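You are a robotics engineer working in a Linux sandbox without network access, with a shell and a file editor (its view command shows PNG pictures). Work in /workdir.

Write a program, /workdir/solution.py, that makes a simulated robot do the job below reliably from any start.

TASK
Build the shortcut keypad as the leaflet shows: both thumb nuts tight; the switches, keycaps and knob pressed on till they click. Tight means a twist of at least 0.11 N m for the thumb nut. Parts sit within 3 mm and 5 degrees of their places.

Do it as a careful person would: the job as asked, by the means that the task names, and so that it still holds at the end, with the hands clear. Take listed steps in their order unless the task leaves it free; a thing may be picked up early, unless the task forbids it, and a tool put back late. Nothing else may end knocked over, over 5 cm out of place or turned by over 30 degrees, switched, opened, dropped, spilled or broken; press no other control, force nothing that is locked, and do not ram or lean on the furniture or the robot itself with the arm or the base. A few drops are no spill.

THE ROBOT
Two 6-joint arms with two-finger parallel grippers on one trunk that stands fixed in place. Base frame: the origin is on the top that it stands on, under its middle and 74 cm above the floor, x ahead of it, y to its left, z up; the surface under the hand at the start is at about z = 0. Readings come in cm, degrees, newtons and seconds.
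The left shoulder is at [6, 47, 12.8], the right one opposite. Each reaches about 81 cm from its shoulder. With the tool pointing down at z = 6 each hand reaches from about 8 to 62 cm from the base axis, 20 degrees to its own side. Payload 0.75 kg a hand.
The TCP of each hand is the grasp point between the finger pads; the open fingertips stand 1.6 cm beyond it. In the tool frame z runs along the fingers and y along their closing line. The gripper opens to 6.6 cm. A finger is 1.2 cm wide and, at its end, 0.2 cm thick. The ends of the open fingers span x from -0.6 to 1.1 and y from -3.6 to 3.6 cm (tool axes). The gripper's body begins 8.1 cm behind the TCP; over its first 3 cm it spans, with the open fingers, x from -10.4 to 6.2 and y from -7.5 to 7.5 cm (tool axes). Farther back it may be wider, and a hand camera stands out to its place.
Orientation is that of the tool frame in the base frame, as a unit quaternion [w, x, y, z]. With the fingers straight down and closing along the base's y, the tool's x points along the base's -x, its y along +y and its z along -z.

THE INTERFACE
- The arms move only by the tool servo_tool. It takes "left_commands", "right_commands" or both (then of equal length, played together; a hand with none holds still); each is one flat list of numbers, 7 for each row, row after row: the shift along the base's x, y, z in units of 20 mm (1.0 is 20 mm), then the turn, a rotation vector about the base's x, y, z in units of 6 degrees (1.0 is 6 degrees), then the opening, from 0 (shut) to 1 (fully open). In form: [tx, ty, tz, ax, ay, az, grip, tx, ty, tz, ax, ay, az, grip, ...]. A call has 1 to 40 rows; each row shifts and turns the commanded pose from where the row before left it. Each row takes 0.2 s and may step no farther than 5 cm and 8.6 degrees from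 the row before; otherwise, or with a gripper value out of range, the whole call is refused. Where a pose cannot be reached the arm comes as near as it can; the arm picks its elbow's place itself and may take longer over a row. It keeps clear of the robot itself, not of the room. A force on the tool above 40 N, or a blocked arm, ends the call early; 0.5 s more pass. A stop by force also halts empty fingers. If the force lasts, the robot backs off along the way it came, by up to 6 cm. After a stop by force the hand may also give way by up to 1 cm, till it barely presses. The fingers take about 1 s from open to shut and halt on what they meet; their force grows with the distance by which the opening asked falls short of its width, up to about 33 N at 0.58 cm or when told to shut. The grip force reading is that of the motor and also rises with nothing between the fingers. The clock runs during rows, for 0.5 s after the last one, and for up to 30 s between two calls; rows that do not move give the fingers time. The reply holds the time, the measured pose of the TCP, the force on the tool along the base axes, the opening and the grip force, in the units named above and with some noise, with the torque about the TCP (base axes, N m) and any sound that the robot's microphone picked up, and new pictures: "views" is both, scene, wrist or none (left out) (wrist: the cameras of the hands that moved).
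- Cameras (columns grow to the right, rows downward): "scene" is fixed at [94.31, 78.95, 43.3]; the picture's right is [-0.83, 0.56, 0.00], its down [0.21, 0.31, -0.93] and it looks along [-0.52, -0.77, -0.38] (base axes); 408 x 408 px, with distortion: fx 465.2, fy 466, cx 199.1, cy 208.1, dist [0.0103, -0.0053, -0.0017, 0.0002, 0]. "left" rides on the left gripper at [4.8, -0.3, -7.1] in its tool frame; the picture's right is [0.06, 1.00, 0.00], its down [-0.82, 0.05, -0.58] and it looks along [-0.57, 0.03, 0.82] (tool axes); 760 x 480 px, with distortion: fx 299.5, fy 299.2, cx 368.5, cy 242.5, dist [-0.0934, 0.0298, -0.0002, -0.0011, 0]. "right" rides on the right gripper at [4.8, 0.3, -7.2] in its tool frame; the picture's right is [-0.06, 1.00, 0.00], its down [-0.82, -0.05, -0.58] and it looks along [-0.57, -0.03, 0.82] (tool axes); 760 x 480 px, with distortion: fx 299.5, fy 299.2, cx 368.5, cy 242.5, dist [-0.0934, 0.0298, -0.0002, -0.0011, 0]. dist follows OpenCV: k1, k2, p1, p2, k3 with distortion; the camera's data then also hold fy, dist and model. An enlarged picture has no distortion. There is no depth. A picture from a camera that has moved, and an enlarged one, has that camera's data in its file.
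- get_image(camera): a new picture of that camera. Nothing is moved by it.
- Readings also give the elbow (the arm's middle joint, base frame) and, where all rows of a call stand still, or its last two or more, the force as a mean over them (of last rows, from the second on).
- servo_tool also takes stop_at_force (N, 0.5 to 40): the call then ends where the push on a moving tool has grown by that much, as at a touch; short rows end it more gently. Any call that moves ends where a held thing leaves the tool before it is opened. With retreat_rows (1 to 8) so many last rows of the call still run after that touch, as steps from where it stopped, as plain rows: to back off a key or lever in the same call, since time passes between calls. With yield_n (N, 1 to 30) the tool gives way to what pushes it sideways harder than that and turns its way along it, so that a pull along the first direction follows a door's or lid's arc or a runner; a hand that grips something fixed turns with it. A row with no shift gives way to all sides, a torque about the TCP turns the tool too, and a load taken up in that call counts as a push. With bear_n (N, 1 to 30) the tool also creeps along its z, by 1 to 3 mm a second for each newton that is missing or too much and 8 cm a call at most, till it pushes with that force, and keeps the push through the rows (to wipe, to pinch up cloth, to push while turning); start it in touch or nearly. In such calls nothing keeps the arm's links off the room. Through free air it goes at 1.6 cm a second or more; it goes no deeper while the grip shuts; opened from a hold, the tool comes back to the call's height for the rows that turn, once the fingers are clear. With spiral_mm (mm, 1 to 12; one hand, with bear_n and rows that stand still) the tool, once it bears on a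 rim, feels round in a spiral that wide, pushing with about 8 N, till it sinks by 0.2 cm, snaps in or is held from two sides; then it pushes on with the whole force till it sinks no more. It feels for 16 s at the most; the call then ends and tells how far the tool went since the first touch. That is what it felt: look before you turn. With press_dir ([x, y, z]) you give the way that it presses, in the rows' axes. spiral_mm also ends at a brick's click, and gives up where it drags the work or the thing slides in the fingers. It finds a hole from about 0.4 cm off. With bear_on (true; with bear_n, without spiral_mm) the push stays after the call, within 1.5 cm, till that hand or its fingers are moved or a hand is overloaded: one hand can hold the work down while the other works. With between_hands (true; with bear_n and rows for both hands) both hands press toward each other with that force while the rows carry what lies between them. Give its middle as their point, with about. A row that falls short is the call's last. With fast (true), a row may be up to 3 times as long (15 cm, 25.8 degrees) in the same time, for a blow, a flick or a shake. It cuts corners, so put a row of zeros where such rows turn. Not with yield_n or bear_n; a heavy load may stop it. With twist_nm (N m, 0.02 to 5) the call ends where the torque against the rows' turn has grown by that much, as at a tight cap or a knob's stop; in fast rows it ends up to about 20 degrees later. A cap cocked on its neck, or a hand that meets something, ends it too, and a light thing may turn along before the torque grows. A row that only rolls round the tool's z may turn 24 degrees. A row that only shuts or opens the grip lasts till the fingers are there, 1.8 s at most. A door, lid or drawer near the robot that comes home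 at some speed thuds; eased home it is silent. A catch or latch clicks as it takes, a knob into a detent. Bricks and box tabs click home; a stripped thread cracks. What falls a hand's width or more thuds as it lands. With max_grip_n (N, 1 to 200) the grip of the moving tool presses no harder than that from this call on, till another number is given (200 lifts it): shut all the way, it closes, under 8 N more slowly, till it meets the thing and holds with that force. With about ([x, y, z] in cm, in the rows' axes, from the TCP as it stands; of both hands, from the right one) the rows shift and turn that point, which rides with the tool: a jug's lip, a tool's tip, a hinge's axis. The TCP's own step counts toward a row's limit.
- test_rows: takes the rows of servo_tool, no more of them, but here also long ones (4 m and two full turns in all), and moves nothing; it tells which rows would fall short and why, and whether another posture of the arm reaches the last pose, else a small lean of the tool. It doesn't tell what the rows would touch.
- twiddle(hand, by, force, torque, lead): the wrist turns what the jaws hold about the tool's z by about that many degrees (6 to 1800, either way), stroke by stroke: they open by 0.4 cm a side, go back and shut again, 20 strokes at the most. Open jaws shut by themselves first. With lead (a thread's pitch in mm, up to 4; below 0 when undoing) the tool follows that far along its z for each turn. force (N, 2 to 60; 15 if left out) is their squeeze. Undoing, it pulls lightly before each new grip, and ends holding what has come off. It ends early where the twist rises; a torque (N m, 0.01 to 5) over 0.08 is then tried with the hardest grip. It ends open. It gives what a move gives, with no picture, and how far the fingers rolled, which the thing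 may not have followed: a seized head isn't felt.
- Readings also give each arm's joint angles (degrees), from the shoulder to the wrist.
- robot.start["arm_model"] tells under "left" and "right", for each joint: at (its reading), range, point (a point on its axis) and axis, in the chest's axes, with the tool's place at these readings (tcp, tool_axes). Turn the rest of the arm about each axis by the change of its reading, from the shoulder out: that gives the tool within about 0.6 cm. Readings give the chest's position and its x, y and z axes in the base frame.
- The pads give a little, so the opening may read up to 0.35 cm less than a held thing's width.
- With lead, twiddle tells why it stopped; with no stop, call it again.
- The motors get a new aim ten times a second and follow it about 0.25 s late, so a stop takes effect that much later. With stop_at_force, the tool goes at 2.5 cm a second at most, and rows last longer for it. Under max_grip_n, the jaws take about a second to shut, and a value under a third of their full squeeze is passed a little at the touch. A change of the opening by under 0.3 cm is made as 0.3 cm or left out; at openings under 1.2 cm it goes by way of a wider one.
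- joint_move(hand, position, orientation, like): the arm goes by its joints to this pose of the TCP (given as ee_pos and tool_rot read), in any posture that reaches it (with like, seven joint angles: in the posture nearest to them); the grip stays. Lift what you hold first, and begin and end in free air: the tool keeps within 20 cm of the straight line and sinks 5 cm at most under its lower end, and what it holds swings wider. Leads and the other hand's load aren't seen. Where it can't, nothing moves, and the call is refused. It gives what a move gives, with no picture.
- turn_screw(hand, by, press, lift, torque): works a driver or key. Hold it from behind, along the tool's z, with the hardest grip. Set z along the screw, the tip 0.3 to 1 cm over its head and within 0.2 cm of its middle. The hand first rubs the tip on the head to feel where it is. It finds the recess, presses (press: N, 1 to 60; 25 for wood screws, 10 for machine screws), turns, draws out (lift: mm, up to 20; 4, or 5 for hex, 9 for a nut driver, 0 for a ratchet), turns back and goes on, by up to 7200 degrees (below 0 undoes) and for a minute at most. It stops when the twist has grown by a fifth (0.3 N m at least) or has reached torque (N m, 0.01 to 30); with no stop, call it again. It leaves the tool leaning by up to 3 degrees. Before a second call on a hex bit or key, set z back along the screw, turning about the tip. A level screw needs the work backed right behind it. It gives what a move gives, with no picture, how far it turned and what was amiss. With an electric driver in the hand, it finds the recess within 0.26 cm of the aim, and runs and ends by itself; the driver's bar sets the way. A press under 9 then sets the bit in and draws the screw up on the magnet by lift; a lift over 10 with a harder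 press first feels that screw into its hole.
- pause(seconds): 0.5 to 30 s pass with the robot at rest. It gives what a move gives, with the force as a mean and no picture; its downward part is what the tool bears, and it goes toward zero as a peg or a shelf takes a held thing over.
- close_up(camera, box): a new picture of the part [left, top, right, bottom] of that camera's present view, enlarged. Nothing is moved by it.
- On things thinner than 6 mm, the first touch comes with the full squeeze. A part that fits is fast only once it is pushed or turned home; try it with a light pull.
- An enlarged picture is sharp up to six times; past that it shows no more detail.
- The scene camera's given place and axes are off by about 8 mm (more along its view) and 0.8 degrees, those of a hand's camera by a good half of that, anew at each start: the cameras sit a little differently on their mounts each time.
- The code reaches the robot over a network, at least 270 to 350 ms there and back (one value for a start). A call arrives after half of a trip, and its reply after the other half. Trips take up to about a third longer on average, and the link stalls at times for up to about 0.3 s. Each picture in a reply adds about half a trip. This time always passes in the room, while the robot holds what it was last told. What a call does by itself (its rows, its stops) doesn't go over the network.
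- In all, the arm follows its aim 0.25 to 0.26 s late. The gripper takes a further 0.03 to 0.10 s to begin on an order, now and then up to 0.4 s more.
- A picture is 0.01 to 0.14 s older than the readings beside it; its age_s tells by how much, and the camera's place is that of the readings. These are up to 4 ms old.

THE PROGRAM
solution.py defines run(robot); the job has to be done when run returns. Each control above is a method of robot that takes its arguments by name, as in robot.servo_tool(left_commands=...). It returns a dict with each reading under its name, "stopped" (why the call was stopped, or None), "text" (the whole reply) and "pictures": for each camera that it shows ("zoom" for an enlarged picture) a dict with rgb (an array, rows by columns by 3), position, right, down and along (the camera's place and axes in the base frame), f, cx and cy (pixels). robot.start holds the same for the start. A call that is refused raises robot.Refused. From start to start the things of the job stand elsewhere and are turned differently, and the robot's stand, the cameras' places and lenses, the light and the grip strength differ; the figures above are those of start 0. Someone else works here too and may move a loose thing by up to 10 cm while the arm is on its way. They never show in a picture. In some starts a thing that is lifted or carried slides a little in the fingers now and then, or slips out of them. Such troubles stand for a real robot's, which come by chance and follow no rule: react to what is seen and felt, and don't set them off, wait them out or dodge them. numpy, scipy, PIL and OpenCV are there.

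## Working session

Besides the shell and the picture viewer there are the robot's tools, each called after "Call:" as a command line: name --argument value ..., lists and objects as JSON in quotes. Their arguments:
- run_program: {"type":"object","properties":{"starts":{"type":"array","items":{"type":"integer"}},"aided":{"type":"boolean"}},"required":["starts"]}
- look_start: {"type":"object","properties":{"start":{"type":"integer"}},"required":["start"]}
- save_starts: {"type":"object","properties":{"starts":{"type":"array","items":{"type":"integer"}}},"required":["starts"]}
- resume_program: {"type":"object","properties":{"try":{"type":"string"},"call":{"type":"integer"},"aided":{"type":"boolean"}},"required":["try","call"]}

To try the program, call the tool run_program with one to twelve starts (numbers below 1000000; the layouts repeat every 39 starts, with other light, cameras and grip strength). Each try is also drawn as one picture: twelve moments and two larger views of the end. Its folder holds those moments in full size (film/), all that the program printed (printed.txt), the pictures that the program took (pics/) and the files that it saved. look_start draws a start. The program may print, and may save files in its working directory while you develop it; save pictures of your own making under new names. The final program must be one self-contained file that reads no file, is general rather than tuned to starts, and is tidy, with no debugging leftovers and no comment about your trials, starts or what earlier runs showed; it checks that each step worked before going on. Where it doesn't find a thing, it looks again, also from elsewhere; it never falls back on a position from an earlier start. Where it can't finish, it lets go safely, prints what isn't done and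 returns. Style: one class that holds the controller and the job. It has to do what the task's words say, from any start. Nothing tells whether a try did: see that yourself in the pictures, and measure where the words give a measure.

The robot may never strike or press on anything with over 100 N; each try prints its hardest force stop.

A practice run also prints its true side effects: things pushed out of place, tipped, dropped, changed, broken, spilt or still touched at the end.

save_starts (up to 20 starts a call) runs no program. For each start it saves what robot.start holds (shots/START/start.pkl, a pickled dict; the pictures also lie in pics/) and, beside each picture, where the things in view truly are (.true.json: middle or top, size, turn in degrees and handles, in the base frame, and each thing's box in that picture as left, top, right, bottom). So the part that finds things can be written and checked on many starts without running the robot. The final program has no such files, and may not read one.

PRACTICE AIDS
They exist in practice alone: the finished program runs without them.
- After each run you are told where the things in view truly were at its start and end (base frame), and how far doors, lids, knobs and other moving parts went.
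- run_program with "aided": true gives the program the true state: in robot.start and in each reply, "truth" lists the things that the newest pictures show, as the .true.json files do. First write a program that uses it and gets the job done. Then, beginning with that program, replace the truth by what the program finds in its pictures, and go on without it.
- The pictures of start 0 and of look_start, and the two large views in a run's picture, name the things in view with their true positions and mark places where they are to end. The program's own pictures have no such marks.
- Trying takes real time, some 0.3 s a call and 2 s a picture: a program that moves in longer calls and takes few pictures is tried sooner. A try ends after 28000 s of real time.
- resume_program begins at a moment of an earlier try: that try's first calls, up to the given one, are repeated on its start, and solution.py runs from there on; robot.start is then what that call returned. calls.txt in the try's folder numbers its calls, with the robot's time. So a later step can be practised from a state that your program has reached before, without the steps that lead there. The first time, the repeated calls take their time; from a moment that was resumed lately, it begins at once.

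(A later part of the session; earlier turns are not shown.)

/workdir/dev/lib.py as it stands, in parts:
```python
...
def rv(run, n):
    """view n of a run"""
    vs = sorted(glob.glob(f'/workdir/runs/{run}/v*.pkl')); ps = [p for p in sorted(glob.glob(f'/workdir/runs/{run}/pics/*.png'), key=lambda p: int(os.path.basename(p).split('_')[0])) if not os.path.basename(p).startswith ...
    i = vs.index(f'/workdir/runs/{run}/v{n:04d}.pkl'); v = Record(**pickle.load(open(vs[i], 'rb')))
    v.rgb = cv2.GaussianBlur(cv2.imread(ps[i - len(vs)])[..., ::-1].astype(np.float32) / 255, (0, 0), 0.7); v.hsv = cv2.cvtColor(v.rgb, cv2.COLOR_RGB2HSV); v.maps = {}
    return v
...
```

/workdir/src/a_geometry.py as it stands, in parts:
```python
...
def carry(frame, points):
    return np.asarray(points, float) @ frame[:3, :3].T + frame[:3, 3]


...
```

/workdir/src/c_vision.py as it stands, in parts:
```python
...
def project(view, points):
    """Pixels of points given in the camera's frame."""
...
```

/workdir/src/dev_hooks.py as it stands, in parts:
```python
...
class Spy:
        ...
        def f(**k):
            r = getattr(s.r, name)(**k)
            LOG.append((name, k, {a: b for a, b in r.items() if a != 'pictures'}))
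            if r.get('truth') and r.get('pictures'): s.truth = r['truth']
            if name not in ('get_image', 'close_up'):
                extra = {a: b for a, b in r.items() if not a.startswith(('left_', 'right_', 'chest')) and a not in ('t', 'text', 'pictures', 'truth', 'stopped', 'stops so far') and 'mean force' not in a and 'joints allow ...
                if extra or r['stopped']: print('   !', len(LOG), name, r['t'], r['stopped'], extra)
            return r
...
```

```bash
cd /workdir; sed -n 341,700p src/f_job.py
```

```text
        return max(options, key=lambda option: option[0])[1:]

    def clasp(self, arm, name, place):
        self.set_opening(arm, 0)
        arm.load = Record(name=name, at=inv(self.tool(arm)) @ place, source=place)
        if not self.is_holding(arm):
            raise RuntimeError(f'the fingers missed the {PARTS[name].title}')

    def release(self, arm, rise):
        """Opens the fingers a little wider than what they hold and lifts them clear."""
        load, arm.load = arm.load, None
        self.set_opening(arm, PARTS[load.name].width + 1.2)
        self.move(arm, raised(self.tool(arm), rise))

    def pick(self, arm, name, place, grasp):
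        """Closes in on a part, measuring it on the way down, takes it and lifts it."""
        part, rest, self.stray = PARTS[name], place[2, 3], place
        arm.grip = min((part.width + 1.3) / FULL_OPENING, 1)
        for height, slack in ((5, 0.8), (2, 0.4)):
            self.travel(arm, raised(place, height) @ grasp, CARRY_HEIGHT)
            view = self.look(arm)
            if name in ('board', 'plate'):
                self.level(view, alone(name), place, slack)
            elif self.is_on_case(place[:3, 3]):
                self.level(view, self.body(), self.case, 1.0, [(SHAPES[name], place)])
            elif height > 2:
                self.level(view, alone('tray'), arm.tray, 1.0)
            seen = self.inspect(arm, name, place, slack, view)
            place = levelled(seen, rest if part.period > 90 else seen[2, 3])
        if part.period > 90:
            self.settle(arm, raised(place, 1.4) @ grasp, 0.15, 3, height=0.3)
        self.move(arm, place @ grasp, pace=1.5, touching=True)
        if (self.tool(arm) - place @ grasp)[2, 3] > 0.55:
            self.shunned.append(yaw_of(place))
            raise RuntimeError(f'the fingers do not get down beside the {part.title}')
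        self.settle(arm, place @ grasp, 0.12, 5, height=0.1)
        self.clasp(arm, name, place)
        arm.load.at[1, 3] = 0
        self.move(arm, raised(place, 4.5) @ grasp)
        if part.period > 90:
            self.check_load(self.look(arm), 0.2)
        else:
            self.check_load_closely(arm)

    def set_down(self, arm, place):
        """Stands the held part on a level spot and lets go of it."""
        self.travel(arm, raised(place, 0.7) @ inv(arm.load.at), CARRY_HEIGHT + 0.5)
        self.settle(arm, raised(place, 0.5) @ inv(arm.load.at), 0.15, 3, height=0.2)
        self.move(arm, raised(place, -0.15) @ inv(arm.load.at), pace=1, touching=True)
        self.release(arm, 4)

    def recover(self):
        """After a setback: lays a part that is still held back where it came from, and lifts the hands clear."""
        for arm in self.arms.values():
            try:
                if arm.load and arm.load.name != 'case':
                    if self.is_holding(arm):
                        self.stray = arm.load.source
                        self.set_down(arm, arm.load.source)
                    else:
                        self.stray = self.tool(arm) @ arm.load.at
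            except SETBACKS as setback:
                print(f'Then {setback}.')
            try:
                if arm.load:
                    self.release(arm, 2)
                if not arm.parked:
                    self.move(arm, raised(self.tool(arm), max(10 - self.tool(arm)[2, 3], 0)))
            except SETBACKS as setback:
                print(f'Then {setback}.')

    # ------------------------------------------------------------ mounting parts

    def over(self, arm, seat, height, offset=(0, 0)):
        """The tool pose that holds its part above a seat on the case."""
        return self.case @ flat(*offset, height) @ seat @ inv(arm.load.at)

    def bring_over(self, arm, seat):
        """Carries a small part to just above its seat, measuring both on the way down."""
        self.travel(arm, self.over(arm, seat, CARRY_HEIGHT), CARRY_HEIGHT)
        self.sight(arm, 1.0)
        self.move(arm, self.over(arm, seat, PARTS[arm.load.name].hover + 0.7))
        self.sight(arm, 0.3)

    def sinks(self, arm, goal, limit):
        """Lowers the held part, and tells whether it got below a height."""
        self.move(arm, goal, pace=1, touching=True)
        return (self.tool(arm) @ arm.load.at)[2, 3] < limit

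    def is_centred(self, arm, seat):
        """Whether a picture confirms that the held part has sunk onto its seat and not beside it."""
        self.sight(arm, 0.3)
        x, y, z = (inv(self.case @ seat) @ self.tool(arm) @ arm.load.at)[:3, 3]
        return np.hypot(x, y) < 0.2 and z < PARTS[arm.load.name].blocked + 0.05

    def lower_on(self, arm, seat, span=1.0):
        """Lowers the held part till it has found its stud, hole or stem, feeling round about while it is blocked.

        A round part swings unseen in the fingers each time that it is blocked, so it gets few tries on one grip.
        """
        part = PARTS[arm.load.name]
        depths = [(part.probe, part.blocked)] + [(part.seat - 0.05, part.seat + 0.45)] * (part.period > 90)
        for offset in [(0, 0), *islice(self.probes, len(PROBES) if part.period else 3)]:
            self.settle(arm, self.over(arm, seat, part.hover, offset), 0.05 + 0.002 * span, 10, span, 0.12)
            sunk = all(self.sinks(arm, self.over(arm, seat, aim, offset), limit) for aim, limit in depths)
            if sunk and (part.period or self.is_centred(arm, seat)):
                return offset
            self.move(arm, self.over(arm, seat, part.hover + 0.6, offset))
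            if part.period > 90:
                self.check_load(self.look(arm), 0.4)
            else:
                self.sight(arm, 0.3)
        raise RuntimeError(f'the {part.title} does not go onto its seat')

    def is_seated(self, arm, name, seat, height):
        """Tells from a picture whether a part sits so high on its seat; if not, notes where it is."""
        part, view = PARTS[name], self.look(arm)
        place = self.case @ raised(seat, height)
        case = self.level(view, alone('case') if part.period > 90 else self.body(), self.case, 0.5, [(SHAPES[name], place)])
        measured = case.share > 0.55 and case.count > 25
        self.case_lost = not measured and name != 'plate'
        if measured:
            self.case = levelled(case.place, 0)
            place = self.case @ raised(seat, height)
        if part.period <= 90:
            view = self.look(arm, place[:3, 3], 7.5)
        hidden = self.placed(self.body()) if name == 'weight' else self.fittings()
        found = self.locate(view, alone(name), place, (0.3, 0.3, 0.4, 3, 3, 3 if part.period else 0.01), hidden)
        miss = between(place, found.place)
        highest = 0.1 if name == 'weight' else 0.6 if name == 'plate' else 0.27
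        seated = found.share > 0.45 and norm(miss[:2]) < 0.3 and -0.6 < miss[2] < highest and np.degrees(norm(miss[3:])) < 5
        self.stray_seen = not seated and found.share > 0.8
        self.stray = None if seated else levelled(found.place, found.place[2, 3]) if self.stray_seen else place
        return seated

    def lay_in(self, name):
        """Lays the weight in its pocket, or the board or the plate over the studs, which they hide from above."""
        arm, part, seat = self.right, PARTS[name], np.eye(4)
        place = self.find_part(arm, name)
        self.pick(arm, name, *self.choose_grasp(arm, name, place, [self.case @ flat(0, y, 5.5) for y in (-4, 4)]))
        sightings = []
        for side, height in ((0, 6), (0, 2.3)) if name == 'weight' else ((-4, 5.5), (-4, 3.5), (4, 3.5)):
            self.travel(arm, self.over(arm, seat, height, (0, side)), 5)
            self.sight(arm, 1.0)
            sightings.append(self.case)
        if name == 'weight':
            self.settle(arm, self.over(arm, seat, part.hover), 0.045, 20, 5.5, 0.18)
        else:
            self.case = stepped(sightings[1], between(*sightings[1:]) / 2)
            self.travel(arm, self.over(arm, seat, part.hover + 1), 5)
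            self.check_load(self.look(arm), 0.15)
            self.lower_on(arm, seat, 8.6)
        self.release(arm, 5)
        if not self.is_seated(arm, name, seat, part.seat):
            raise RuntimeError(f'the {part.title} is not in its place')

    def press_on(self, name, x):
        """Sets a switch, a keycap or the knob on its seat and presses till it clicks."""
        arm, part, seat = self.left, PARTS[name], flat(x)
        place = self.find_part(arm, name)
        place, grasp = self.choose_grasp(arm, name, place, [self.case @ flat(x, 0, z) for z in (part.seat, CARRY_HEIGHT)])
        self.pick(arm, name, place, grasp)
        self.bring_over(arm, seat)
        self.clicked = False
        offset = self.lower_on(arm, seat)
        self.push(arm, self.over(arm, seat, part.seat, offset), (0.3, 0.6))
        self.stray = levelled(self.tool(arm) @ arm.load.at, part.seat)
        self.release(arm, 2.5)
        for _ in range(3):
            if not self.clicked:
                self.press_with_tips(arm, name, self.inspect(arm, name, self.stray, 0.3), grasp)
        self.move(arm, raised(self.tool(arm), 1.5))
        if not (self.is_seated(arm, name, seat, part.seat) or self.clicked):
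            raise RuntimeError(f'the {part.title} is not in its place')
        return self.clicked

    def push(self, arm, level, depths):
        """Aims ever deeper below a pose, which presses ever harder, till there is a click or the push is firm."""
        drift = np.zeros(3)
        for depth in depths:
            if self.clicked or self.reply[arm.name + '_contact_force'][2] > 31:
                break
            self.move(arm, pose(-drift - depth * UP) @ level, pace=1, touching=True)
            drift += 0.7 * (self.tool(arm) - level)[:3, 3] * (1, 1, 0)

    def press_with_tips(self, arm, name, place, grasp):
        """Presses on the middle of a part's top with the shut fingertips."""
        part, tilt = PARTS[name], lean_of(grasp)
        yaw = yaw_of(self.case @ grasp @ pose(rotation=DOWN))
        top = pinching((*place[:2, 3], part.seat + part.top), yaw, tilt, PAD_MIDDLE - 0.35 * (tilt > 5))
        self.set_opening(arm, 0)
        self.settle(arm, raised(top, 0.8), 0.08, 8, height=0.2)
        self.push(arm, top, np.arange(0.3, 3.4, 0.25))
        self.move(arm, raised(top, 2))
        self.set_opening(arm, part.width + 1.2)

    def start_nut(self, stud, x):
        """Sets a nut on a stud, where its thread catches. With an x, the left hand passes it to the right one there."""
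        arm, seat = self.left, flat(*stud)
        place = self.find_part(arm, 'nut')
        spot = seat if x is None else flat(x)
        self.pick(arm, 'nut', *self.choose_grasp(arm, 'nut', place, [self.case @ raised(spot, z) for z in (3, CARRY_HEIGHT)]))
        if x is not None:
            self.travel(arm, self.over(arm, spot, CARRY_HEIGHT - 1), CARRY_HEIGHT)
            self.sight(arm, 1.0)
            self.set_down(arm, self.case @ raised(spot, PLATE_TOP))
            self.stray = self.case @ raised(spot, PLATE_TOP)
            arm, grasp = self.right, pinching(UP * 0.5, 0)
            self.make_way_for(arm)
            self.travel(arm, self.case @ raised(spot, PLATE_TOP + 5) @ grasp, CARRY_HEIGHT + 2)
            self.sight(arm, 1.0, [(SHAPES['nut'], raised(spot, PLATE_TOP))])
            self.pick(arm, 'nut', self.case @ raised(spot, PLATE_TOP), grasp)
        self.bring_over(arm, seat)
        self.lower_on(arm, seat)
        self.release(arm, 4)
        if not self.is_seated(arm, 'nut', seat, THREAD_START):
            raise RuntimeError('the thumb nut has not caught on its stud')

    def stroke_for(self, arm, stud):
        """The way that a hand faces at the start of its longest free stroke on a stud, and that stroke's angle."""
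        yaws = self.heading(arm, self.case @ flat(*stud)) + np.arange(150, -151, -10)
        spare = self.spare_round(arm, self.case, stud, yaws)
        runs, _ = label(spare > min(2, minimum_filter1d(spare, 13, mode='constant', cval=-99).max()) - 0.01)
        longest = yaws[runs == np.bincount(runs)[1:].argmax() + 1]
        return longest[0], longest[0] - longest[-1]

    def nut_on(self, stud):
        """A started nut in the case's frame, as far down as its turns have brought it."""
        return SHAPES['nut'], flat(*stud, max(THREAD_START - NUT_PITCH * self.started[stud] / 360, PLATE_TOP))

    def regrip_nut(self, arm, stud):
        """Opens, rolls back, takes the nut anew and bears on it, so that the case stays put. Gives the stroke's angle."""
        arm.load = None
        self.set_opening(arm, 3.6)
        yaw, stroke = self.stroke_for(arm, stud)
        heading = self.heading(arm, self.tool(arm))
        back = wrap(yaw - heading) - wrap(yaw_of(self.tool(arm) @ pose(rotation=DOWN)) - heading)
        if abs(back) > 5:
            self.move(arm, raised(self.tool(arm), max(PLATE_TOP + FINGERTIP + 1 - self.tool(arm)[2, 3], 0.3)))
            self.roll(arm, -back, 24)
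        self.sight(arm, 0.4, [self.nut_on(stud)])
        self.settle(arm, pinching(carry(self.case, (*stud, 2.9)), yaw, 0, ROLL_AXIS), 0.12, 5, height=0.12)
        self.clasp(arm, 'nut', self.case @ flat(*stud, PLATE_TOP))
        arm.load = None
        self.move(arm, raised(self.tool(arm), -0.2), touching=True)
        return stroke

    def twist(self, arm):
        """The torque with which the nut resists the wrist, in N m."""
        return -np.dot(self.reply[arm.name + '_moment'], self.read(arm)[:3, 2])

    def screw_on(self, stud):
        """Starts a nut on a stud, runs it down stroke by stroke and makes it tight."""
        _, arm, x = max(self.nut_options(self.case, stud), key=lambda option: option[0])
        if stud not in self.started:
            self.start_nut(stud, x)
            self.started[stud] = 0.0
        self.make_way_for(arm)
        arm.grip = 3.6 / FULL_OPENING
        self.travel(arm, pinching(carry(self.case, (*stud, 6.5)), self.stroke_for(arm, stud)[0], 0, ROLL_AXIS), CARRY_HEIGHT + 1)
        self.sight(arm, 1.0, [self.nut_on(stud)])
        while self.started[stud] < 4000:
            stroke = self.regrip_nut(arm, stud)
            if self.started[stud] + stroke < FREE_RUN:
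                self.started[stud] += self.roll(arm, stroke, 24, NUT_PITCH, twist_nm=0.1)
                if self.reply['stopped']:
                    self.started[stud] = FREE_RUN
            elif self.snug_up(arm, stud, stroke):
                self.set_opening(arm, 4)
                self.move(arm, raised(self.tool(arm), 4))
                if not self.is_seated(arm, 'nut', flat(*stud), PLATE_TOP):
                    raise RuntimeError('the thumb nut is not down on the plate')
                return
        raise RuntimeError('the thumb nut does not get tight')

    def snug_up(self, arm, stud, stroke):
        """Turns a nut in short steps, and in shorter ones once it resists. Tells whether the twist got high enough."""
        self.move(arm, raised(self.tool(arm), -0.55), touching=True)
        twists = [0.0, 0.0]
        while stroke > 0 and np.mean(twists[-2:]) < SNUG_TWIST and sum(twist > SEAT_TWIST for twist in twists) < 8:
            step = 4 if twists[-1] > SEAT_TWIST else 15
            self.started[stud] += self.roll(arm, step, step, NUT_PITCH) if twists[-1] < SNUG_TWIST + 0.04 else 0
            twists.append(self.twist(arm))
            stroke -= step
        return np.mean(twists[-2:]) > SNUG_TWIST - 0.04

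    # ------------------------------------------------------------ the job

    def mount(self, name, x, y):
        """One step of the leaflet, begun anew after a setback."""
        self.probes, self.shunned, self.stray, self.stray_seen = cycle(PROBES), [], None, False
        for _ in range(8):
            try:
                if self.case_lost:
                    self.find_case()
                if name == 'nut':
                    self.bring_case(1 + STUDS.index((x, y)))
                    self.screw_on((x, y))
                elif PARTS[name].top:
                    self.bring_case(KEYING)
                    if not self.press_on(name, x):
                        print(f'The {PARTS[name].title} is pressed home firmly, but no click was heard.')
                else:
                    self.bring_case(LAYING)
                    self.lay_in(name)
                self.mounted.append((name, x, y))
                return
            except SETBACKS as setback:
                print(f'Setback with the {PARTS[name].title}: {setback}.')
                self.recover()
        raise RuntimeError(f'the {PARTS[name].title} could not be mounted')

    def build(self):
        try:
            if self.case is None:
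                self.survey()
            for step in STEPS[len(self.mounted):]:
                self.mount(*step)
            print('The keypad is built.')
        except SETBACKS as failure:
            self.recover()
            missing = ', '.join(PARTS[name].title for name, _, _ in STEPS[len(self.mounted):])
            print(f'Stopped, as {failure}. Not mounted: {missing}.')
        for arm in self.arms.values():
            try:
                self.park(arm)
            except SETBACKS as setback:
                print(f'The {arm.name} hand could not be parked: {setback}.')


def run(robot):
    KeypadBuilder(robot).build()
```

```bash
cd /workdir; cat dev/t44.py; cat dev/lib.py; cat dev/tr.sh; ls runs/032_start11 | head -20; W=190 dev/tr.sh 032_start11 690 770 "grep -v XXXX" | head -120
```

```text
from lib import *
import sys
ims=[]
for a in sys.argv[2:]:
    run,n=a.split(':'); v=rv(run,int(n)); name=sys.argv[1]
    _,P,G=[f for f in v.fits if f[0]==name][-1]
    f=fit(v,alone(name),G,np.array((.8,.8,.3,1,1,6)),v.blockers,30)
    print(a,f.share,f.count,len(f.samples.at),f.samples.crease.sum(),'ang',np.degrees(np.arccos(abs(P[:3,2]@P[:3,3]/norm(P[:3,3])))))
    c=project(v,carry(P,[(0,0,.65)]))[0]; r=int(2.0*v.lens[0,0]/P[2,3]); s=200/r
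    im=cv2.warpAffine((v.rgb**0.6*255).astype(np.uint8)[...,::-1],np.array([[s,0,200-c[0]*s],[0,s,200-c[1]*s]]),(400,400),flags=cv2.INTER_CUBIC)
    for p,g,cr in zip(f.samples.at,f.samples.good,f.samples.crease): cv2.circle(im,tuple(((p-c)*s+200).astype(int)),2 if cr else 4,(0,255,255) if g else (0,0,255),-1)
    ims.append(im)
cv2.imwrite('m.png',np.hstack(ims))
import glob
exec(''.join(open(f).read() for f in sorted(glob.glob('/workdir/src/[a-f]_*.py')))+open('/workdir/src/dev_hooks.py').read())
import json
def rv(run, n):
    """view n of a run"""
    vs = sorted(glob.glob(f'/workdir/runs/{run}/v*.pkl')); ps = [p for p in sorted(glob.glob(f'/workdir/runs/{run}/pics/*.png'), key=lambda p: int(os.path.basename(p).split('_')[0])) if not os.path.basename(p).startswith('000_')]
    i = vs.index(f'/workdir/runs/{run}/v{n:04d}.pkl'); v = Record(**pickle.load(open(vs[i], 'rb')))
    v.rgb = cv2.GaussianBlur(cv2.imread(ps[i - len(vs)])[..., ::-1].astype(np.float32) / 255, (0, 0), 0.7); v.hsv = cv2.cvtColor(v.rgb, cv2.COLOR_RGB2HSV); v.maps = {}
    return v
def views(run): return [int(p[-8:-4]) for p in sorted(glob.glob(f'/workdir/runs/{run}/v*.pkl'))]
#!/bin/bash
# tr.sh run from to [grep -v pattern]
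awk -v a=$2 -v b=$3 '{ if ($1+0==$1) n=$1; if (n>=a && n<=b) print }' /workdir/runs/$1/trace.txt | sed 's/from \[[^]]*\] //; s/-0\.00/0/g; s/ 0\.00/ 0/g; s/\.00\b//g; s/\b0\./\./g; s/  */ /g' | grep -v "${4:-zzz}" | cut -c1-${W:-200}
calls.txt
film
film.png
log.pkl
pics
printed.txt
solution.py
state015.pkl
state057.pkl
state090.pkl
state117.pkl
state247.pkl
state412.pkl
state449.pkl
state484.pkl
state511.pkl
state541.pkl
state579.pkl
state607.pkl
state654.pkl
 690 1291.3 . fit knob [59.21 25.87 .57 0 .06 -151.30] share .83 n 126 true [59.2, 25.3, 1.3] 88.0 0 d [.01 .57]
 691 1295.0 > mv l [58.64 25.56 4.50 5.76 -10.53 -151.30] err [.04 -.09 .19 -.03 .08 .21] F [-9.7, 4.9, -2.1] sp 3.8
 692 1295.0 . fit knob [59.21 25.88 .49 .02 .15 -151.30] share .85 n 22 true [59.2, 25.3, 1.3] 88.0 0 d [.01 .58]
 693 1295.0 . fit knob [59.22 25.86 .52 -.02 .10 -151.30] share .84 n 132 true [59.2, 25.3, 1.3] 88.0 0 d [.02 .56]
 694 1298.2 > mv l [58.64 25.55 2.45 5.76 -10.53 -151.30] err [-.10 -.02 0 -.05 .31 -.12] F [1.1, .0, 3.5] sp 4.2
 694 1298.2 > st l [58.64 25.55 2.45 5.76 -10.53 -151.30] True F [1.1, .0, 3.5] sp 4.2
 695 1299.8 clasp knob 2.25 F [2.7, -2.6, 6.4]
 696 1302.3 > mv l [58.64 25.55 6.95 5.76 -10.53 -151.30] err [.01 .01 -.23 .08 .22 0] F [-6.7, 3.7, -2.8] sp 3.3 load z 5.03
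 697 1302.3 . held knob True share .74 n 106 moved [.07 .03 -.06 .33 -2.73 0] at [59.27 25.88 4.97 -1.34 2.31 -151.48] true [59.3, 25.4, 5.8] 88.0 0 d [-.03 .48]
 699 1313.2 > mv l [35 16.37 7.71 -14.37 -2.05 97.10] err [-.01 .23 .44 -.42 -.53 .01] F [-2.8, 3.0, -1.7] sp 6.5 load z 6.44
 700 1313.2 . held knob True share .70 n 101 moved [0 .01 0 .25 -.02 0] at [35.08 15.81 6.44 -.43 -.29 96.94] true [35.0, 15.2, 7.1] -23.0 3 d [.08 .61]
 701 1313.2 . fit case+plate+jaws [35.70 10.27 .15 -.78 .11 96.72] share 1 n 71 true [35.4, 9.7, 1.6] 95.0 0 d [.30 .57]
 701 1313.2 . level [35.71 10.38 0 0 0 96.72] twist [2.04 -1.78 2.12] lift .01
 702 1316.4 > mv l [35.04 16.20 6.21 -14.37 -2.23 96.85] err [.05 0 .13 -.17 0 -.18] F [4.0, -3.5, .0] sp 5.5 load z 4.63
 703 1316.4 . held knob True share .73 n 105 moved [0 0 -.01 -.05 .06 0] at [35.17 15.42 4.63 -.22 -.05 96.54] true [35.0, 14.8, 5.3] -23.0 3 d [.17 .62]
 704 1316.4 . fit case+plate+jaws [35.76 10.34 .05 .07 .01 96.72] share 1 n 57 true [35.4, 9.7, 1.6] 95.0 0 d [.36 .64]
 704 1316.4 . level [35.76 10.33 0 0 0 96.72] twist [1.99 -1.84 2.13] lift -.05
 704 1316.4 lower_on left [5.08 0 0 0 0 0]
 705 1319.4 > st l [35.09 16.15 5.52 -14.32 -2.18 96.86] True (.4 -.1 -.7 -.0) F [2.5, -2.5, -.9] sp 5.1
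 706 1321.4 > mv l [35.09 16.15 4.72 -14.32 -2.18 96.86] err [.13 -.09 .47 -.54 -.44 .19] F [.6, 1.9, 15.1] sp 4.6 load z 3.47
 707 1323.4 > mv l [35.09 16.15 6.12 -14.32 -2.18 96.86] err [.02 0 .03 -.30 -.21 -.08] F [3.3, -2.1, .8] sp 5.5 load z 4.43
 708 1323.4 . held knob True share .74 n 108 moved [.03 -.01 .04 .21 -1.89 0] at [35.20 15.39 4.47 1.55 .22 96.65] true [35.1, 14.8, 5.2] -23.0 0 d [.10 .59]
 709 1323.4 . fit case+plate+jaws [35.76 10.31 -.01 .02 0 96.74] share 1 n 57 true [35.4, 9.7, 1.6] 95.0 0 d [.36 .61]
 709 1323.4 . level [35.76 10.31 0 0 0 96.74] twist [1.98 -1.85 2.13] lift -.03
 716 1338.5 > st l [35.07 16.15 5.45 -16.17 -2.62 96.86] True (.4 1.0 -1.1 -.1) (1.0 -.5 1.4 .2) (.2 -.6 1.0 .2) (-.4 .6 -.4 -.1) (-.8 .4 -.4 -.3) (.6 1.0 .2 .2) (-.1 .5 -.1 -.1) F [2.3, -1.
 717 1340.5 > mv l [35.07 16.15 4.65 -16.17 -2.62 96.86] err [.02 -.07 .51 -.48 -.19 -.20] F [-1.3, 3.2, 13.5] sp 4.5 load z 3.51
 718 1342.5 > mv l [35.07 16.15 6.05 -16.17 -2.62 96.86] err [-.01 -.04 .06 -.11 .13 .10] F [3.5, -2.8, .1] sp 5.5 load z 4.46
 719 1342.5 . held knob True share .58 n 86 moved [.01 0 .02 .06 -.81 0] at [35.15 15.32 4.48 .69 .29 96.84] true [35.0, 14.8, 5.2] -22.0 1 d [.15 .52]
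 720 1342.5 . fit case+plate+jaws [35.75 10.23 .02 .04 0 96.72] share 1 n 59 true [35.5, 9.7, 1.6] 95.0 0 d [.25 .53]
 720 1342.5 . level [35.75 10.22 0 0 0 96.72] twist [1.95 -1.88 2.13] lift -.06
 723 1349.5 > st l [34.97 16.19 5.41 -16.97 -2.77 96.84] True (.3 -.7 .2 -.1) (.2 -.8 .5 -.2) (.3 -.3 .5 .0) F [2.6, -1.1, -1.6] sp 4.9
 724 1351.5 > mv l [34.97 16.19 4.61 -16.97 -2.77 96.84] err [-.03 -.02 .03 -.31 .02 -.13] F [.3, -1.3, 4.1] sp 4.4 load z 3.03
 725 1351.5 . held knob True share .58 n 85 moved [-.01 0 0 .02 .43 0] at [35.04 15.34 3.03 -.74 -.02 96.59] true [34.9, 14.8, 3.8] -22.0 1 d [.14 .54]
 726 1351.5 . fit case+plate+jaws [35.75 10.23 -.02 -.01 -.01 96.68] share 1 n 53 true [35.5, 9.7, 1.6] 95.0 0 d [.25 .53]
 726 1351.5 . level [35.74 10.23 0 0 0 96.68] twist [1.94 -1.87 2.13] lift -.04
 726 1351.5 is_centred left [5.08 0 0 0 0 0] -> True
 727 1354.6 > mv l [34.98 16.19 3.92 -16.54 -2.72 96.79] err [.01 -.04 .36 -.40 .03 0] F [-2.6, 2.3, 9.9] sp 3.9 load z 2.67
 728 1356.6 > mv l [34.97 16.22 3.62 -16.54 -2.72 96.79] err [.03 -.08 .64 -.47 -.23 -.05] F [-3.5, 5.1, 17.9] sp 3.7 load z 2.65
 728 1356.6 release left 2.50
 730 1361.4 > mv l [35 16.13 6.77 -17.02 -2.78 96.80] err [-.03 .03 -.01 .01 -.02 -.16] F [-.3, -.1, -1.7] sp 5.9
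 731 1361.4 . fit knob [35.13 15.22 2.71 .04 0 96.63] share .67 n 16 true [35.0, 14.8, 3.4] -22.0 0 d [.13 .42]
 732 1361.4 . fit knob [35.08 15.25 3.15 .11 .01 96.63] share .39 n 66 true [35.0, 14.8, 3.4] -22.0 0 d [.08 .45]
Setback with the knob: the knob is not where it was expected.
 732 1361.4 recover
 733 1364.8 > mv l [34.97 16.16 10 -17.02 -2.76 96.64] err [-.01 .02 -.06 0 0 0] F [.7, -.1, -.8] sp 8.0
 733 1364.8 bring_case 3
 733 1364.8 press_on knob 5.08
 733 1364.8 find_part left knob
 734 1368.0 > mv l [35.10 13.17 16.39 -20 0 90] err [-.01 .02 .03 -.20 .22 -.04] F [-.2, -.7, -.1] sp 11.0
 735 1368.0 . fit knob [35.07 15.37 2.40 -.10 -.08 88.70] share .85 n 22 true [35.0, 14.8, 3.4] -22.0 0 d [.07 .57]
 735 1368.0 . fit knob [27.81 10.37 2.30 -.02 -.01 88.70] share .38 n 10 true [35.0, 14.8, 3.4] -22.0 0 d [-7.19 -4.43]
 735 1368.0 spot_part view knob [35.10 15.32 2.30] 15 -> [35.07 15.39 2.30 0 0 88.70]
 735 1368.0 choose_grasp left knob [35.07 15.39 2.30 0 0 88.70] ([35.15 15.28 2.60 0 0 96.68],[35.15 15.28 6 0 0 96.68]) -> ([35.07 15.39 2.30 0 0 88.70],[.33 0 1.95 0 0 0])
 735 1368.0 pick left knob [35.07 15.39 2.30 0 0 88.70] [.33 0 1.95 0 0 0]
 736 1371.5 > mv l [35.08 15.72 9.25 0 0 88.70] err [.04 -.02 .04 -.10 .14 .10] F [-1.9, 1.5, -1.3] sp 7.5
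 737 1371.5 . fit case+plate+jaws [35.69 10.54 .06 .10 .05 96.92] share 1 n 80 true [35.5, 9.7, 1.6] 95.0 0 d [.19 .84]
 737 1371.5 . level [35.70 10.52 0 0 0 96.92] twist [1.91 -1.97 2.13] lift -.11
 737 1371.5 . fit knob [35.03 15.39 2.33 -.01 .02 88.70] share .38 n 10 true [35.0, 14.8, 3.4] -22.0 0 d [.03 .59]
Setback with the knob: the knob is not where it was expected.
 737 1371.5 recover
 738 1374.1 > mv l [35.12 15.70 10 -.19 .09 88.80] err [.03 .03 -.12 .16 0 0] F [3.3, -3.4, .8] sp 8.0
 738 1374.1 bring_case 3
 738 1374.1 press_on knob 5.08
 738 1374.1 find_part left knob
 739 1377.3 > mv l [35.07 13.25 16.39 -20 0 90] err [-.02 .01 .03 .04 0 -.08] F [.5, -1.5, .1] sp 11.1
 740 1377.3 . fit knob [35.08 15.37 2.37 -.04 -.09 88.70] share .81 n 21 true [35.0, 14.8, 3.4] -22.0 0 d [.08 .57]
 740 1377.3 . fit knob [27.88 10.20 2.28 0 0 88.70] share .35 n 9 true [35.0, 14.8, 3.4] -22.0 0 d [-7.12 -4.60]
 740 1377.3 spot_part view knob [35.07 15.39 2.30] 15 -> [35.08 15.38 2.30 0 0 88.70]
 740 1377.3 choose_grasp left knob [35.08 15.38 2.30 0 0 88.70] ([35.15 15.28 2.60 0 0 96.68],[35.15 15.28 6 0 0 96.68]) -> ([35.08 15.38 2.30 0 0 88.70],[.33 0 1.95 0 0 0])
 740 1377.3 pick left knob [35.08 15.38 2.30 0 0 88.70] [.33 0 1.95 0 0 0]
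 741 1381.0 > mv l [35.09 15.71 9.25 0 0 88.70] err [.06 .02 0 -.03 .09 .26] F [-3.3, 3.6, -1.9] sp 7.5
 742 1381.0 . fit case+plate+jaws [35.67 10.47 .02 .04 .01 97.02] share 1 n 80 true [35.5, 9.7, 1.6] 95.0 0 d [.17 .77]
 742 1381.0 . level [35.67 10.47 0 0 0 97.02] twist [1.89 -2 2.13] lift -.13
 742 1381.0 . fit knob [34.99 15.34 2.31 0 -.01 88.70] share .38 n 10 true [35.0, 14.8, 3.4] -22.0 0 d [-.01 .54]
Setback with the knob: the knob is not where it was expected.
 742 1381.0 recover
 743 1383.6 > mv l [35.15 15.73 10 -.07 .08 88.97] err [.02 -.02 -.14 -.08 -.08 0] F [2.4, -3.6, .2] sp 8.1
 743 1383.6 bring_case 3
 743 1383.6 press_on knob 5.08
 743 1383.6 find_part left knob
 744 1386.8 > mv l [35.08 13.24 16.39 -20 0 90] err [-.04 -.02 0 0 -.20 -.29] F [4.7, -4.7, 1.8] sp 11.1
 745 1386.8 . fit knob [35.08 15.36 2.40 -.09 -.09 88.70] share .85 n 22 true [35.0, 14.8, 3.4] -22.0 0 d [.08 .56]
 745 1386.8 . fit knob [27.86 10.21 2.29 0 0 88.70] share .42 n 11 true [35.0, 14.8, 3.4] -22.0 0 d [-7.14 -4.59]
 745 1386.8 spot_part view knob [35.08 15.38 2.30] 15 -> [35.08 15.38 2.30 0 0 88.70]
 745 1386.8 choose_grasp left knob [35.08 15.38 2.30 0 0 88.70] ([35.15 15.28 2.60 0 0 96.68],[35.15 15.28 6 0 0 96.68]) -> ([35.08 15.38 2.30 0 0 88.70],[.33 0 1.95 0 0 0])
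 745 1386.8 pick left knob [35.08 15.38 2.30 0 0 88.70] [.33 0 1.95 0 0 0]
 746 1390.3 > mv l [35.09 15.71 9.25 0 0 88.70] err [.05 .02 -.11 .02 0 .10] F [1.0, -.8, -.2] sp 7.5
 747 1390.3 . fit case+plate+jaws [35.72 10.49 0 .02 0 96.93] share 1 n 80 true [35.5, 9.7, 1.6] 95.0 0 d [.22 .79]
 747 1390.3 . level [35.72 10.49 0 0 0 96.93] twist [1.88 -2.01 2.13] lift -.13
 747 1390.3 . fit knob [35.05 15.37 2.32 -.02 0 88.70] share .42 n 11 true [35.0, 14.8, 3.4] -22.0 0 d [.05 .57]
Setback with the knob: the knob is not where it was expected.
 747 1390.3 recover
 748 1392.9 > mv l [35.14 15.73 10 0 .01 88.81] err [-.04 0 -.06 -.08 .08 0] F [4.3, -4.7, 1.2] sp 8.1
 748 1392.9 bring_case 3
 748 1392.9 press_on knob 5.08
 748 1392.9 find_part left knob
 749 1396.1 > mv l [35.08 13.23 16.39 -20 0 90] err [-.06 .01 .08 -.16 -.19 -.21] F [2.8, -2.6, 1.4] sp 11.1
 750 1396.1 . fit knob [35.08 15.35 2.37 -.05 -.07 88.70] share .88 n 23 true [35.0, 14.8, 3.4] -22.0 0 d [.08 .55]
 750 1396.1 . fit knob [27.90 10.19 2.28 0 0 88.70] share .38 n 10 true [35.0, 14.8, 3.4] -22.0 0 d [-7.10 -4.61]
 750 1396.1 . fit knob [36.33 6.74 2.29 -.01 .04 88.70] share .31 n 4 true [35.0, 14.8, 3.4] -22.0 0 d [1.33 -8.06]
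 750 1396.1 spot_part view knob [35.08 15.38 2.30] 15 -> [35.08 15.36 2.30 0 0 88.70]
 750 1396.1 choose_grasp left knob [35.08 15.36 2.30 0 0 88.70] ([35.15 15.28 2.60 0 0 96.68],[35.15 15.28 6 0 0 96.68]) -> ([35.08 15.36 2.30 0 0 88.70],[.33 0 1.95 0 0 0])
 750 1396.1 pick left knob [35.08 15.36 2.30 0 0 88.70] [.33 0 1.95 0 0 0]
 751 1399.6 > mv l [35.09 15.69 9.25 0 0 88.70] err [.02 -.03 .07 -.09 -.08 .02] F [-1.7, 2.5, -2.8] sp 7.5
 752 1399.6 . fit case+plate+jaws [35.72 10.49 -.01 0 .01 97] share 1 n 80 true [35.5, 9.7, 1.6] 95.0 0 d [.22 .79]
 752 1399.6 . level [35.72 10.49 0 0 0 97] twist [1.88 -2.02 2.13] lift -.12
 752 1399.6 . fit knob [35.05 15.37 2.32 -.01 .01 88.70] share .38 n 10 true [35.0, 14.8, 3.4] -22.0 0 d [.05 .57]
Setback with the knob: the knob is not where it was expected.
 752 1399.6 recover
 753 1402.2 > mv l [35.11 15.66 10 -.09 -.08 88.73] err [.01 .03 -.11 .17 0 -.08] F [3.9, -3.0, .9] sp 8.0
 753 1402.2 bring_case 3
 753 1402.2 press_on knob 5.08
 753 1402.2 find_part left knob
 754 1405.4 > mv l [35.08 13.22 16.39 -20 0 90] err [-.06 .10 .06 .15 0 -.08] F [-4.1, 4.1, -3.6] sp 11.1
 755 1405.4 . fit knob [35.07 15.38 2.36 -.03 -.07 88.70] share .81 n 21 true [35.0, 14.8, 3.4] -22.0 0 d [.07 .58]
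 755 1405.4 . fit knob [27.90 10.18 2.27 -.01 0 88.70] share .42 n 11 true [35.0, 14.8, 3.4] -22.0 0 d [-7.10 -4.62]
 755 1405.4 spot_part view knob [35.08 15.36 2.30] 15 -> [35.07 15.39 2.30 0 0 88.70]
 755 1405.4 choose_grasp left knob [35.07 15.39 2.30 0 0 88.70] ([35.15 15.28 2.60 0 0 96.68],[35.15 15.28 6 0 0 96.68]) -> ([35.07 15.39 2.30 0 0 88.70],[.33 0 1.95 0 0 0])
 755 1405.4 pick left knob [35.07 15.39 2.30 0 0 88.70] [.33 0 1.95 0 0 0]
 756 1408.9 > mv l [35.08 15.72 9.25 0 0 88.70] err [.06 -.05 -.06 0 0 -.06] F [2.8, -1.3, .2] sp 7.5
```

```bash
cd /workdir/dev; sed -i 's/^    f=fit(v,alone(name),G.*/    f=fit(v,alone(name),P,np.array((.3,.3,.3,1,1,6)),v.blockers,0,(5,3,2.5,2))/' t44.py; python3 t44.py knob 032_start11:693 032_start11:719 032_start11:732 032_start11:737
```

```text
032_start11:693 0.8407643312101911 132 157 0 ang 9.029133129869612
032_start11:719 0.5838926174496645 87 149 0 ang 6.167387517617319
032_start11:732 0.43452380952380953 73 168 0 ang 4.526150745905606
032_start11:737 0.4230769230769231 11 26 0 ang 15.23479825564995
```

View /workdir/dev/m.png

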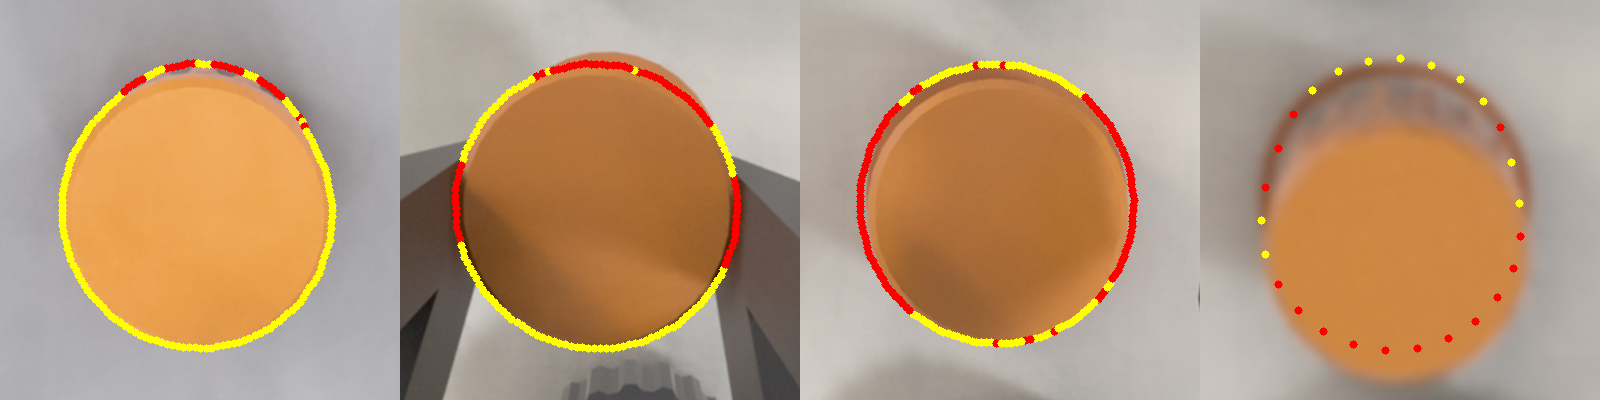

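```bash
cd /workdir/dev; cat t42.py; python3 t42.py 032 knob | head -70; cat > t45.py <<'E'
from lib import *
import sys
ims=[]
for a in sys.argv[1:]:
    run,n=a.split(':'); v=rv(run,int(n)); name='knob'
    _,P,G=[f for f in v.fits if f[0]==name][-1]
    c=project(v,carry(P,[(0,0,.85)]))[0]; r=int(2.2*v.lens[0,0]/P[2,3]); s=190/r
    im=cv2.warpAffine((v.rgb**0.7*255).astype(np.uint8)[...,::-1],np.array([[s,0,190-c[0]*s],[0,s,190-c[1]*s]]),(380,380),flags=cv2.INTER_CUBIC)
    cv2.putText(im,a[4:],(4,14),0,.5,(0,0,255),1)
    ims.append(im)
while len(ims)%4: ims.append(ims[0]*0)
cv2.imwrite('m.png',np.vstack([np.hstack(ims[i:i+4]) for i in range(0,len(ims),4)]))
E
grep -h "held knob" ../runs/032_start19/trace.txt | cut -c1-150 | head -30
```

```text
import pickle,re,glob,sys,numpy as np
part=sys.argv[2]; TN=dict(nut='thumb nut',knob='volume knob',switch='key switch')
for p in sorted(glob.glob(f'/workdir/runs/{sys.argv[1]}*/')):
    L=pickle.load(open(p+'log.pkl','rb')); T=open(p+'trace.txt').read().split('\n')
    def th(n,name):
        t=L[n-1][2].get('truth'); t=t['things'] if isinstance(t,dict) else t or []
        return [x for x in t if name in x['name']]
    held=None; on=False
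    for i,l in enumerate(T):
        if ' pick ' in l: held=l.split()[4]; tilt=l.split('[')[2].split()[4]; on=False
        if ' lower_on ' in l: on=held==part; seat=np.array(l.split('[')[1].split()[:2],float)
        if ' release ' in l or 'recover' in l: on=False
        if on and '> mv' in l and '> st' in T[i-1]:
            n=int(l.split()[0]); o=''
            for k in (n-1,n):
                c=th(k,'keypad case')[0]; y=np.radians(c['yaw']); R=np.array([[np.cos(y),np.sin(y)],[-np.sin(y),np.cos(y)]])
                ts=[(R@(np.array(t['centre'][:2])-c['centre'][:2])-seat,t) for t in th(k,TN.get(part,part))]
                if not ts: continue
                d,t=min(ts,key=lambda a:np.linalg.norm(a[0])); o+=' | d %5.2f %5.2f zc %.1f tilt %s'%(*d,t['centre'][2],t['tilt'])
            print(p.split('/')[-2][9:],n,l.split()[4],tilt[:2],'z',l.split('load z')[1],'Fz',re.search(r'F \[.*?, .*?, (.*?)\]',l)[1],o)
10 814 l -0 z  3.42 Fz 12.5  | d -0.16  0.03 zc 4.4 tilt 1 | d -0.06  0.04 zc 4.1 tilt 1
10 821 l -0 z  3.51 Fz 14.2  | d -0.16 -0.07 zc 4.5 tilt 1 | d -0.15 -0.17 zc 4.3 tilt 1
10 831 l -0 z  3.03 Fz 2.8  | d  0.04  0.05 zc 4.5 tilt 2 | d  0.04  0.05 zc 3.7 tilt 2
11 706 l 12 z  3.47 Fz 15.1  | d  0.03 -0.15 zc 4.5 tilt 3 | d -0.08 -0.24 zc 4.2 tilt 0
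11 717 l 12 z  3.51 Fz 13.5  | d  0.04 -0.05 zc 4.5 tilt 1 | d -0.06  0.06 zc 4.2 tilt 0
11 724 l 12 z  3.03 Fz 4.1  | d  0.04  0.05 zc 4.6 tilt 0 | d  0.05  0.15 zc 3.8 tilt 1
15 731 l -0 z  3.46 Fz 15.2  | d  0.14 -0.05 zc 4.6 tilt 2 | d  0.14 -0.05 zc 4.2 tilt 2
15 738 l -0 z  3.07 Fz 3.1  | d  0.14  0.04 zc 4.4 tilt 3 | d  0.14 -0.05 zc 3.7 tilt 3
16 856 l 12 z  3.47 Fz 17.8  | d  0.02 -0.09 zc 4.5 tilt 1 | d  0.32 -0.09 zc 4.2 tilt 8
16 863 l 12 z  3.08 Fz 3.6  | d  0.02  0.01 zc 4.2 tilt 7 | d  0.02 -0.09 zc 3.6 tilt 6
18 826 l -0 z  3.39 Fz 14.0  | d -0.04 -0.01 zc 4.5 tilt 2 | d  0.06 -0.03 zc 4.1 tilt 1
18 832 l -0 z  3.44 Fz 13.1  | d -0.04 -0.01 zc 4.6 tilt 2 | d -0.16 -0.10 zc 4.2 tilt 1
18 846 l -0 z  3.23 Fz 5.0  | d -0.03  0.09 zc 4.5 tilt 0 | d  0.06 -0.03 zc 4.0 tilt 0
19 761 l -0 z  3.49 Fz 14.9  | d -0.08 -0.06 zc 4.6 tilt 1 | d -0.08 -0.06 zc 4.2 tilt 1
19 766 l -0 z  3.54 Fz 15.7  | d -0.08  0.03 zc 4.6 tilt 1 | d -0.18  0.03 zc 4.2 tilt 1
19 772 l -0 z  3.65 Fz 15.6  | d -0.17  0.13 zc 4.4 tilt 1 | d -0.17  0.13 zc 4.2 tilt 1
19 777 l -0 z  3.62 Fz 15.2  | d -0.28  0.03 zc 4.4 tilt 2 | d -0.38 -0.06 zc 4.2 tilt 2
19 808 l -0 z  3.56 Fz 16.1  | d -0.18  0.03 zc 4.4 tilt 1 | d -0.18  0.03 zc 4.2 tilt 1
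19 814 l -0 z  3.61 Fz 6.1  | d -0.17  0.23 zc 4.5 tilt 1 | d -0.27  0.13 zc 4.2 tilt 1
19 819 l -0 z  3.61 Fz 16.4  | d -0.18 -0.07 zc 4.4 tilt 1 | d -0.28  0.03 zc 4.2 tilt 1
19 825 l -0 z  3.72 Fz 17.1  | d -0.27  0.33 zc 4.3 tilt 6 | d -0.37  0.24 zc 4.2 tilt 10
19 856 l 12 z  3.52 Fz 11.1  | d  0.03  0.12 zc 4.4 tilt 0 | d -0.08  0.03 zc 4.2 tilt 0
19 861 l 12 z  3.56 Fz 10.7  | d  0.12  0.02 zc 4.5 tilt 0 | d  0.02 -0.08 zc 4.2 tilt 0
19 868 l 12 z  3.14 Fz 4.5  | d  0.13  0.22 zc 4.5 tilt 0 | d  0.03  0.12 zc 3.8 tilt 0
21 804 l -0 z  3.53 Fz 15.3  | d -0.08 -0.01 zc 4.5 tilt 2 | d -0.28 -0.12 zc 4.2 tilt 1
21 810 l -0 z  3.47 Fz 12.9  | d -0.08  0.09 zc 4.4 tilt 1 | d -0.18 -0.01 zc 4.2 tilt 2
21 818 l -0 z  3.45 Fz 14.1  | d  0.02  0.09 zc 4.5 tilt 1 | d -0.08 -0.01 zc 4.1 tilt 3
21 830 l -0 z  3.57 Fz 13.1  | d -0.28 -0.12 zc 4.6 tilt 1 | d -0.28 -0.12 zc 4.2 tilt 2
21 867 l -0 z  3.01 Fz 2.0  | d -0.08 -0.01 zc 4.7 tilt 2 | d  0.02 -0.01 zc 3.7 tilt 2
4 753 l -0 z  2.95 Fz 5.1  | d  0.02 -0.01 zc 4.5 tilt 1 | d  0.02 -0.01 zc 3.6 tilt 1
5 687 l -0 z  2.97 Fz 3.3  | d  0.02 -0.02 zc 4.6 tilt 1 | d  0.02  0.08 zc 3.6 tilt 1
7 811 l -0 z  3.03 Fz 2.8  | d  0.13  0.03 zc 4.6 tilt 3 | d  0.03  0.03 zc 3.8 tilt 3
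9 732 l -0 z  3.53 Fz 17.5  | d -0.08 -0.06 zc 4.5 tilt 2 | d -0.28 -0.05 zc 4.2 tilt 0
9 738 l -0 z  3.43 Fz 16.6  | d  0.03  0.03 zc 4.6 tilt 0 | d  0.02 -0.07 zc 4.1 tilt 1
9 745 l -0 z  3.08 Fz 3.3  | d  0.13  0.03 zc 4.4 tilt 1 | d  0.13  0.03 zc 3.8 tilt 1
 750 1422.7    . held knob True share 0.58 n 84 moved [0.05 -0.02 -0.05 0.01 -0.57 0.00] at [56.54 25.89 4.81 0.57 0.03 92.64] true [56.4, 25.5, 5.6] 
 752 1427.8   . held knob True share 0.55 n 79 moved [-0.03 0.01 -0.01 0.51 0.78 -0.00] at [37.67 9.49 6.08 -1.09 0.30 93.12] true [37.5, 8.8, 7.0] 93
 755 1431.1   . held knob True share 0.52 n 75 moved [-0.00 0.00 -0.01 0.09 0.00 0.00] at [37.59 9.54 4.76 -0.09 0.11 93.21] true [37.4, 8.8, 5.5] 93.
 763 1444.2    . held knob True share 0.53 n 78 moved [0.04 -0.01 0.05 -0.25 -0.29 -0.00] at [37.54 9.50 4.46 0.31 -0.20 93.14] true [37.3, 8.7, 5.1] 
 768 1451.4    . held knob True share 0.50 n 74 moved [0.03 -0.00 0.04 -0.20 0.11 -0.00] at [37.56 9.60 4.50 -0.28 -0.28 93.05] true [37.4, 8.8, 5.2] 
 774 1460.5    . held knob True share 0.54 n 79 moved [0.01 -0.00 0.03 -0.20 0.33 -0.00] at [37.43 9.60 4.33 -0.23 -0.15 93.13] true [37.2, 8.8, 4.9] 
 779 1467.6    . held knob True share 0.50 n 72 moved [0.00 0.00 -0.02 0.04 -0.92 0.00] at [37.62 9.47 4.42 0.94 0.18 93.04] true [37.4, 8.6, 5.1] 93.
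 798 1512.3    . held knob True share 0.57 n 83 moved [0.08 -0.01 -0.02 0.61 -0.51 -0.00] at [56.53 25.74 4.67 0.40 0.56 92.97] true [56.4, 25.4, 5.6]
 800 1517.3   . held knob True share 0.56 n 81 moved [-0.01 0.00 0.03 0.07 1.14 0.00] at [37.75 9.62 6.28 -0.91 -0.24 92.97] true [37.6, 8.9, 7.2] 93.
 803 1520.6   . held knob True share 0.54 n 79 moved [0.01 -0.00 0.02 -0.06 0.49 0.00] at [37.46 9.67 4.59 -0.42 0.01 93.14] true [37.3, 8.9, 5.3] 93.
 810 1532.0    . held knob True share 0.54 n 80 moved [0.00 -0.00 0.02 0.01 0.52 0.00] at [37.58 9.55 4.40 -0.77 -0.11 93.06] true [37.4, 8.7, 5.0] 93
 816 1541.2    . held knob True share 0.58 n 84 moved [0.00 -0.00 0.01 -0.02 0.06 0.00] at [37.37 9.55 4.45 -0.09 0.03 92.89] true [37.2, 8.7, 5.1] 93
 821 1548.4    . held knob False share 0.39 n 61 moved [-0.01 -0.02 -0.03 -0.06 0.49 0.00] at [37.63 9.60 4.23 0.14 0.07 92.98] true [37.4, 8.8, 4.9] 
 821 1548.4    . held knob True share 0.47 n 76 moved [0.01 -0.01 0.13 -0.10 5.38 0.00] at [37.64 9.61 4.36 -5.23 -0.30 92.98] true [37.4, 8.8, 4.9] 9
 827 1557.6    . held knob True share 0.46 n 72 moved [0.06 -0.00 0.09 0.10 1.62 -0.00] at [37.47 9.43 4.42 -1.72 0.12 92.67] true [37.3, 8.5, 4.8] 93
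 847 1600.2    . held knob True share 0.66 n 99 moved [0.03 0.01 -0.04 0.02 0.54 0.00] at [56.69 25.33 5.31 -0.54 -0.17 92.58] true [56.6, 25.1, 6.0] 
 849 1605.3   . held knob True share 0.56 n 85 moved [0.01 0.00 0.01 0.04 -0.54 -0.00] at [37.64 9.66 6.22 0.27 -0.10 93.11] true [37.5, 8.9, 7.1] 92.
 852 1608.6   . held knob True share 0.56 n 85 moved [-0.01 -0.00 0.01 -0.08 0.21 -0.00] at [37.58 9.56 4.48 -0.29 0.13 92.82] true [37.5, 8.9, 5.1] 9
 858 1617.8    . held knob True share 0.57 n 86 moved [0.01 0.00 -0.01 0.06 0.12 0.00] at [37.53 9.58 4.52 -0.18 0.16 92.67] true [37.4, 8.9, 5.2] 92.
 863 1624.9    . held knob True share 0.62 n 94 moved [0.00 0.00 -0.00 0.11 0.08 0.00] at [37.71 9.59 4.42 -0.36 0.01 92.69] true [37.6, 8.9, 5.1] 92.
 869 1634.0     . held knob True share 0.60 n 90 moved [-0.00 -0.00 0.01 -0.04 -0.20 0.00] at [37.48 9.61 3.16 -0.26 0.06 92.84] true [37.4, 8.9, 3.8]
```

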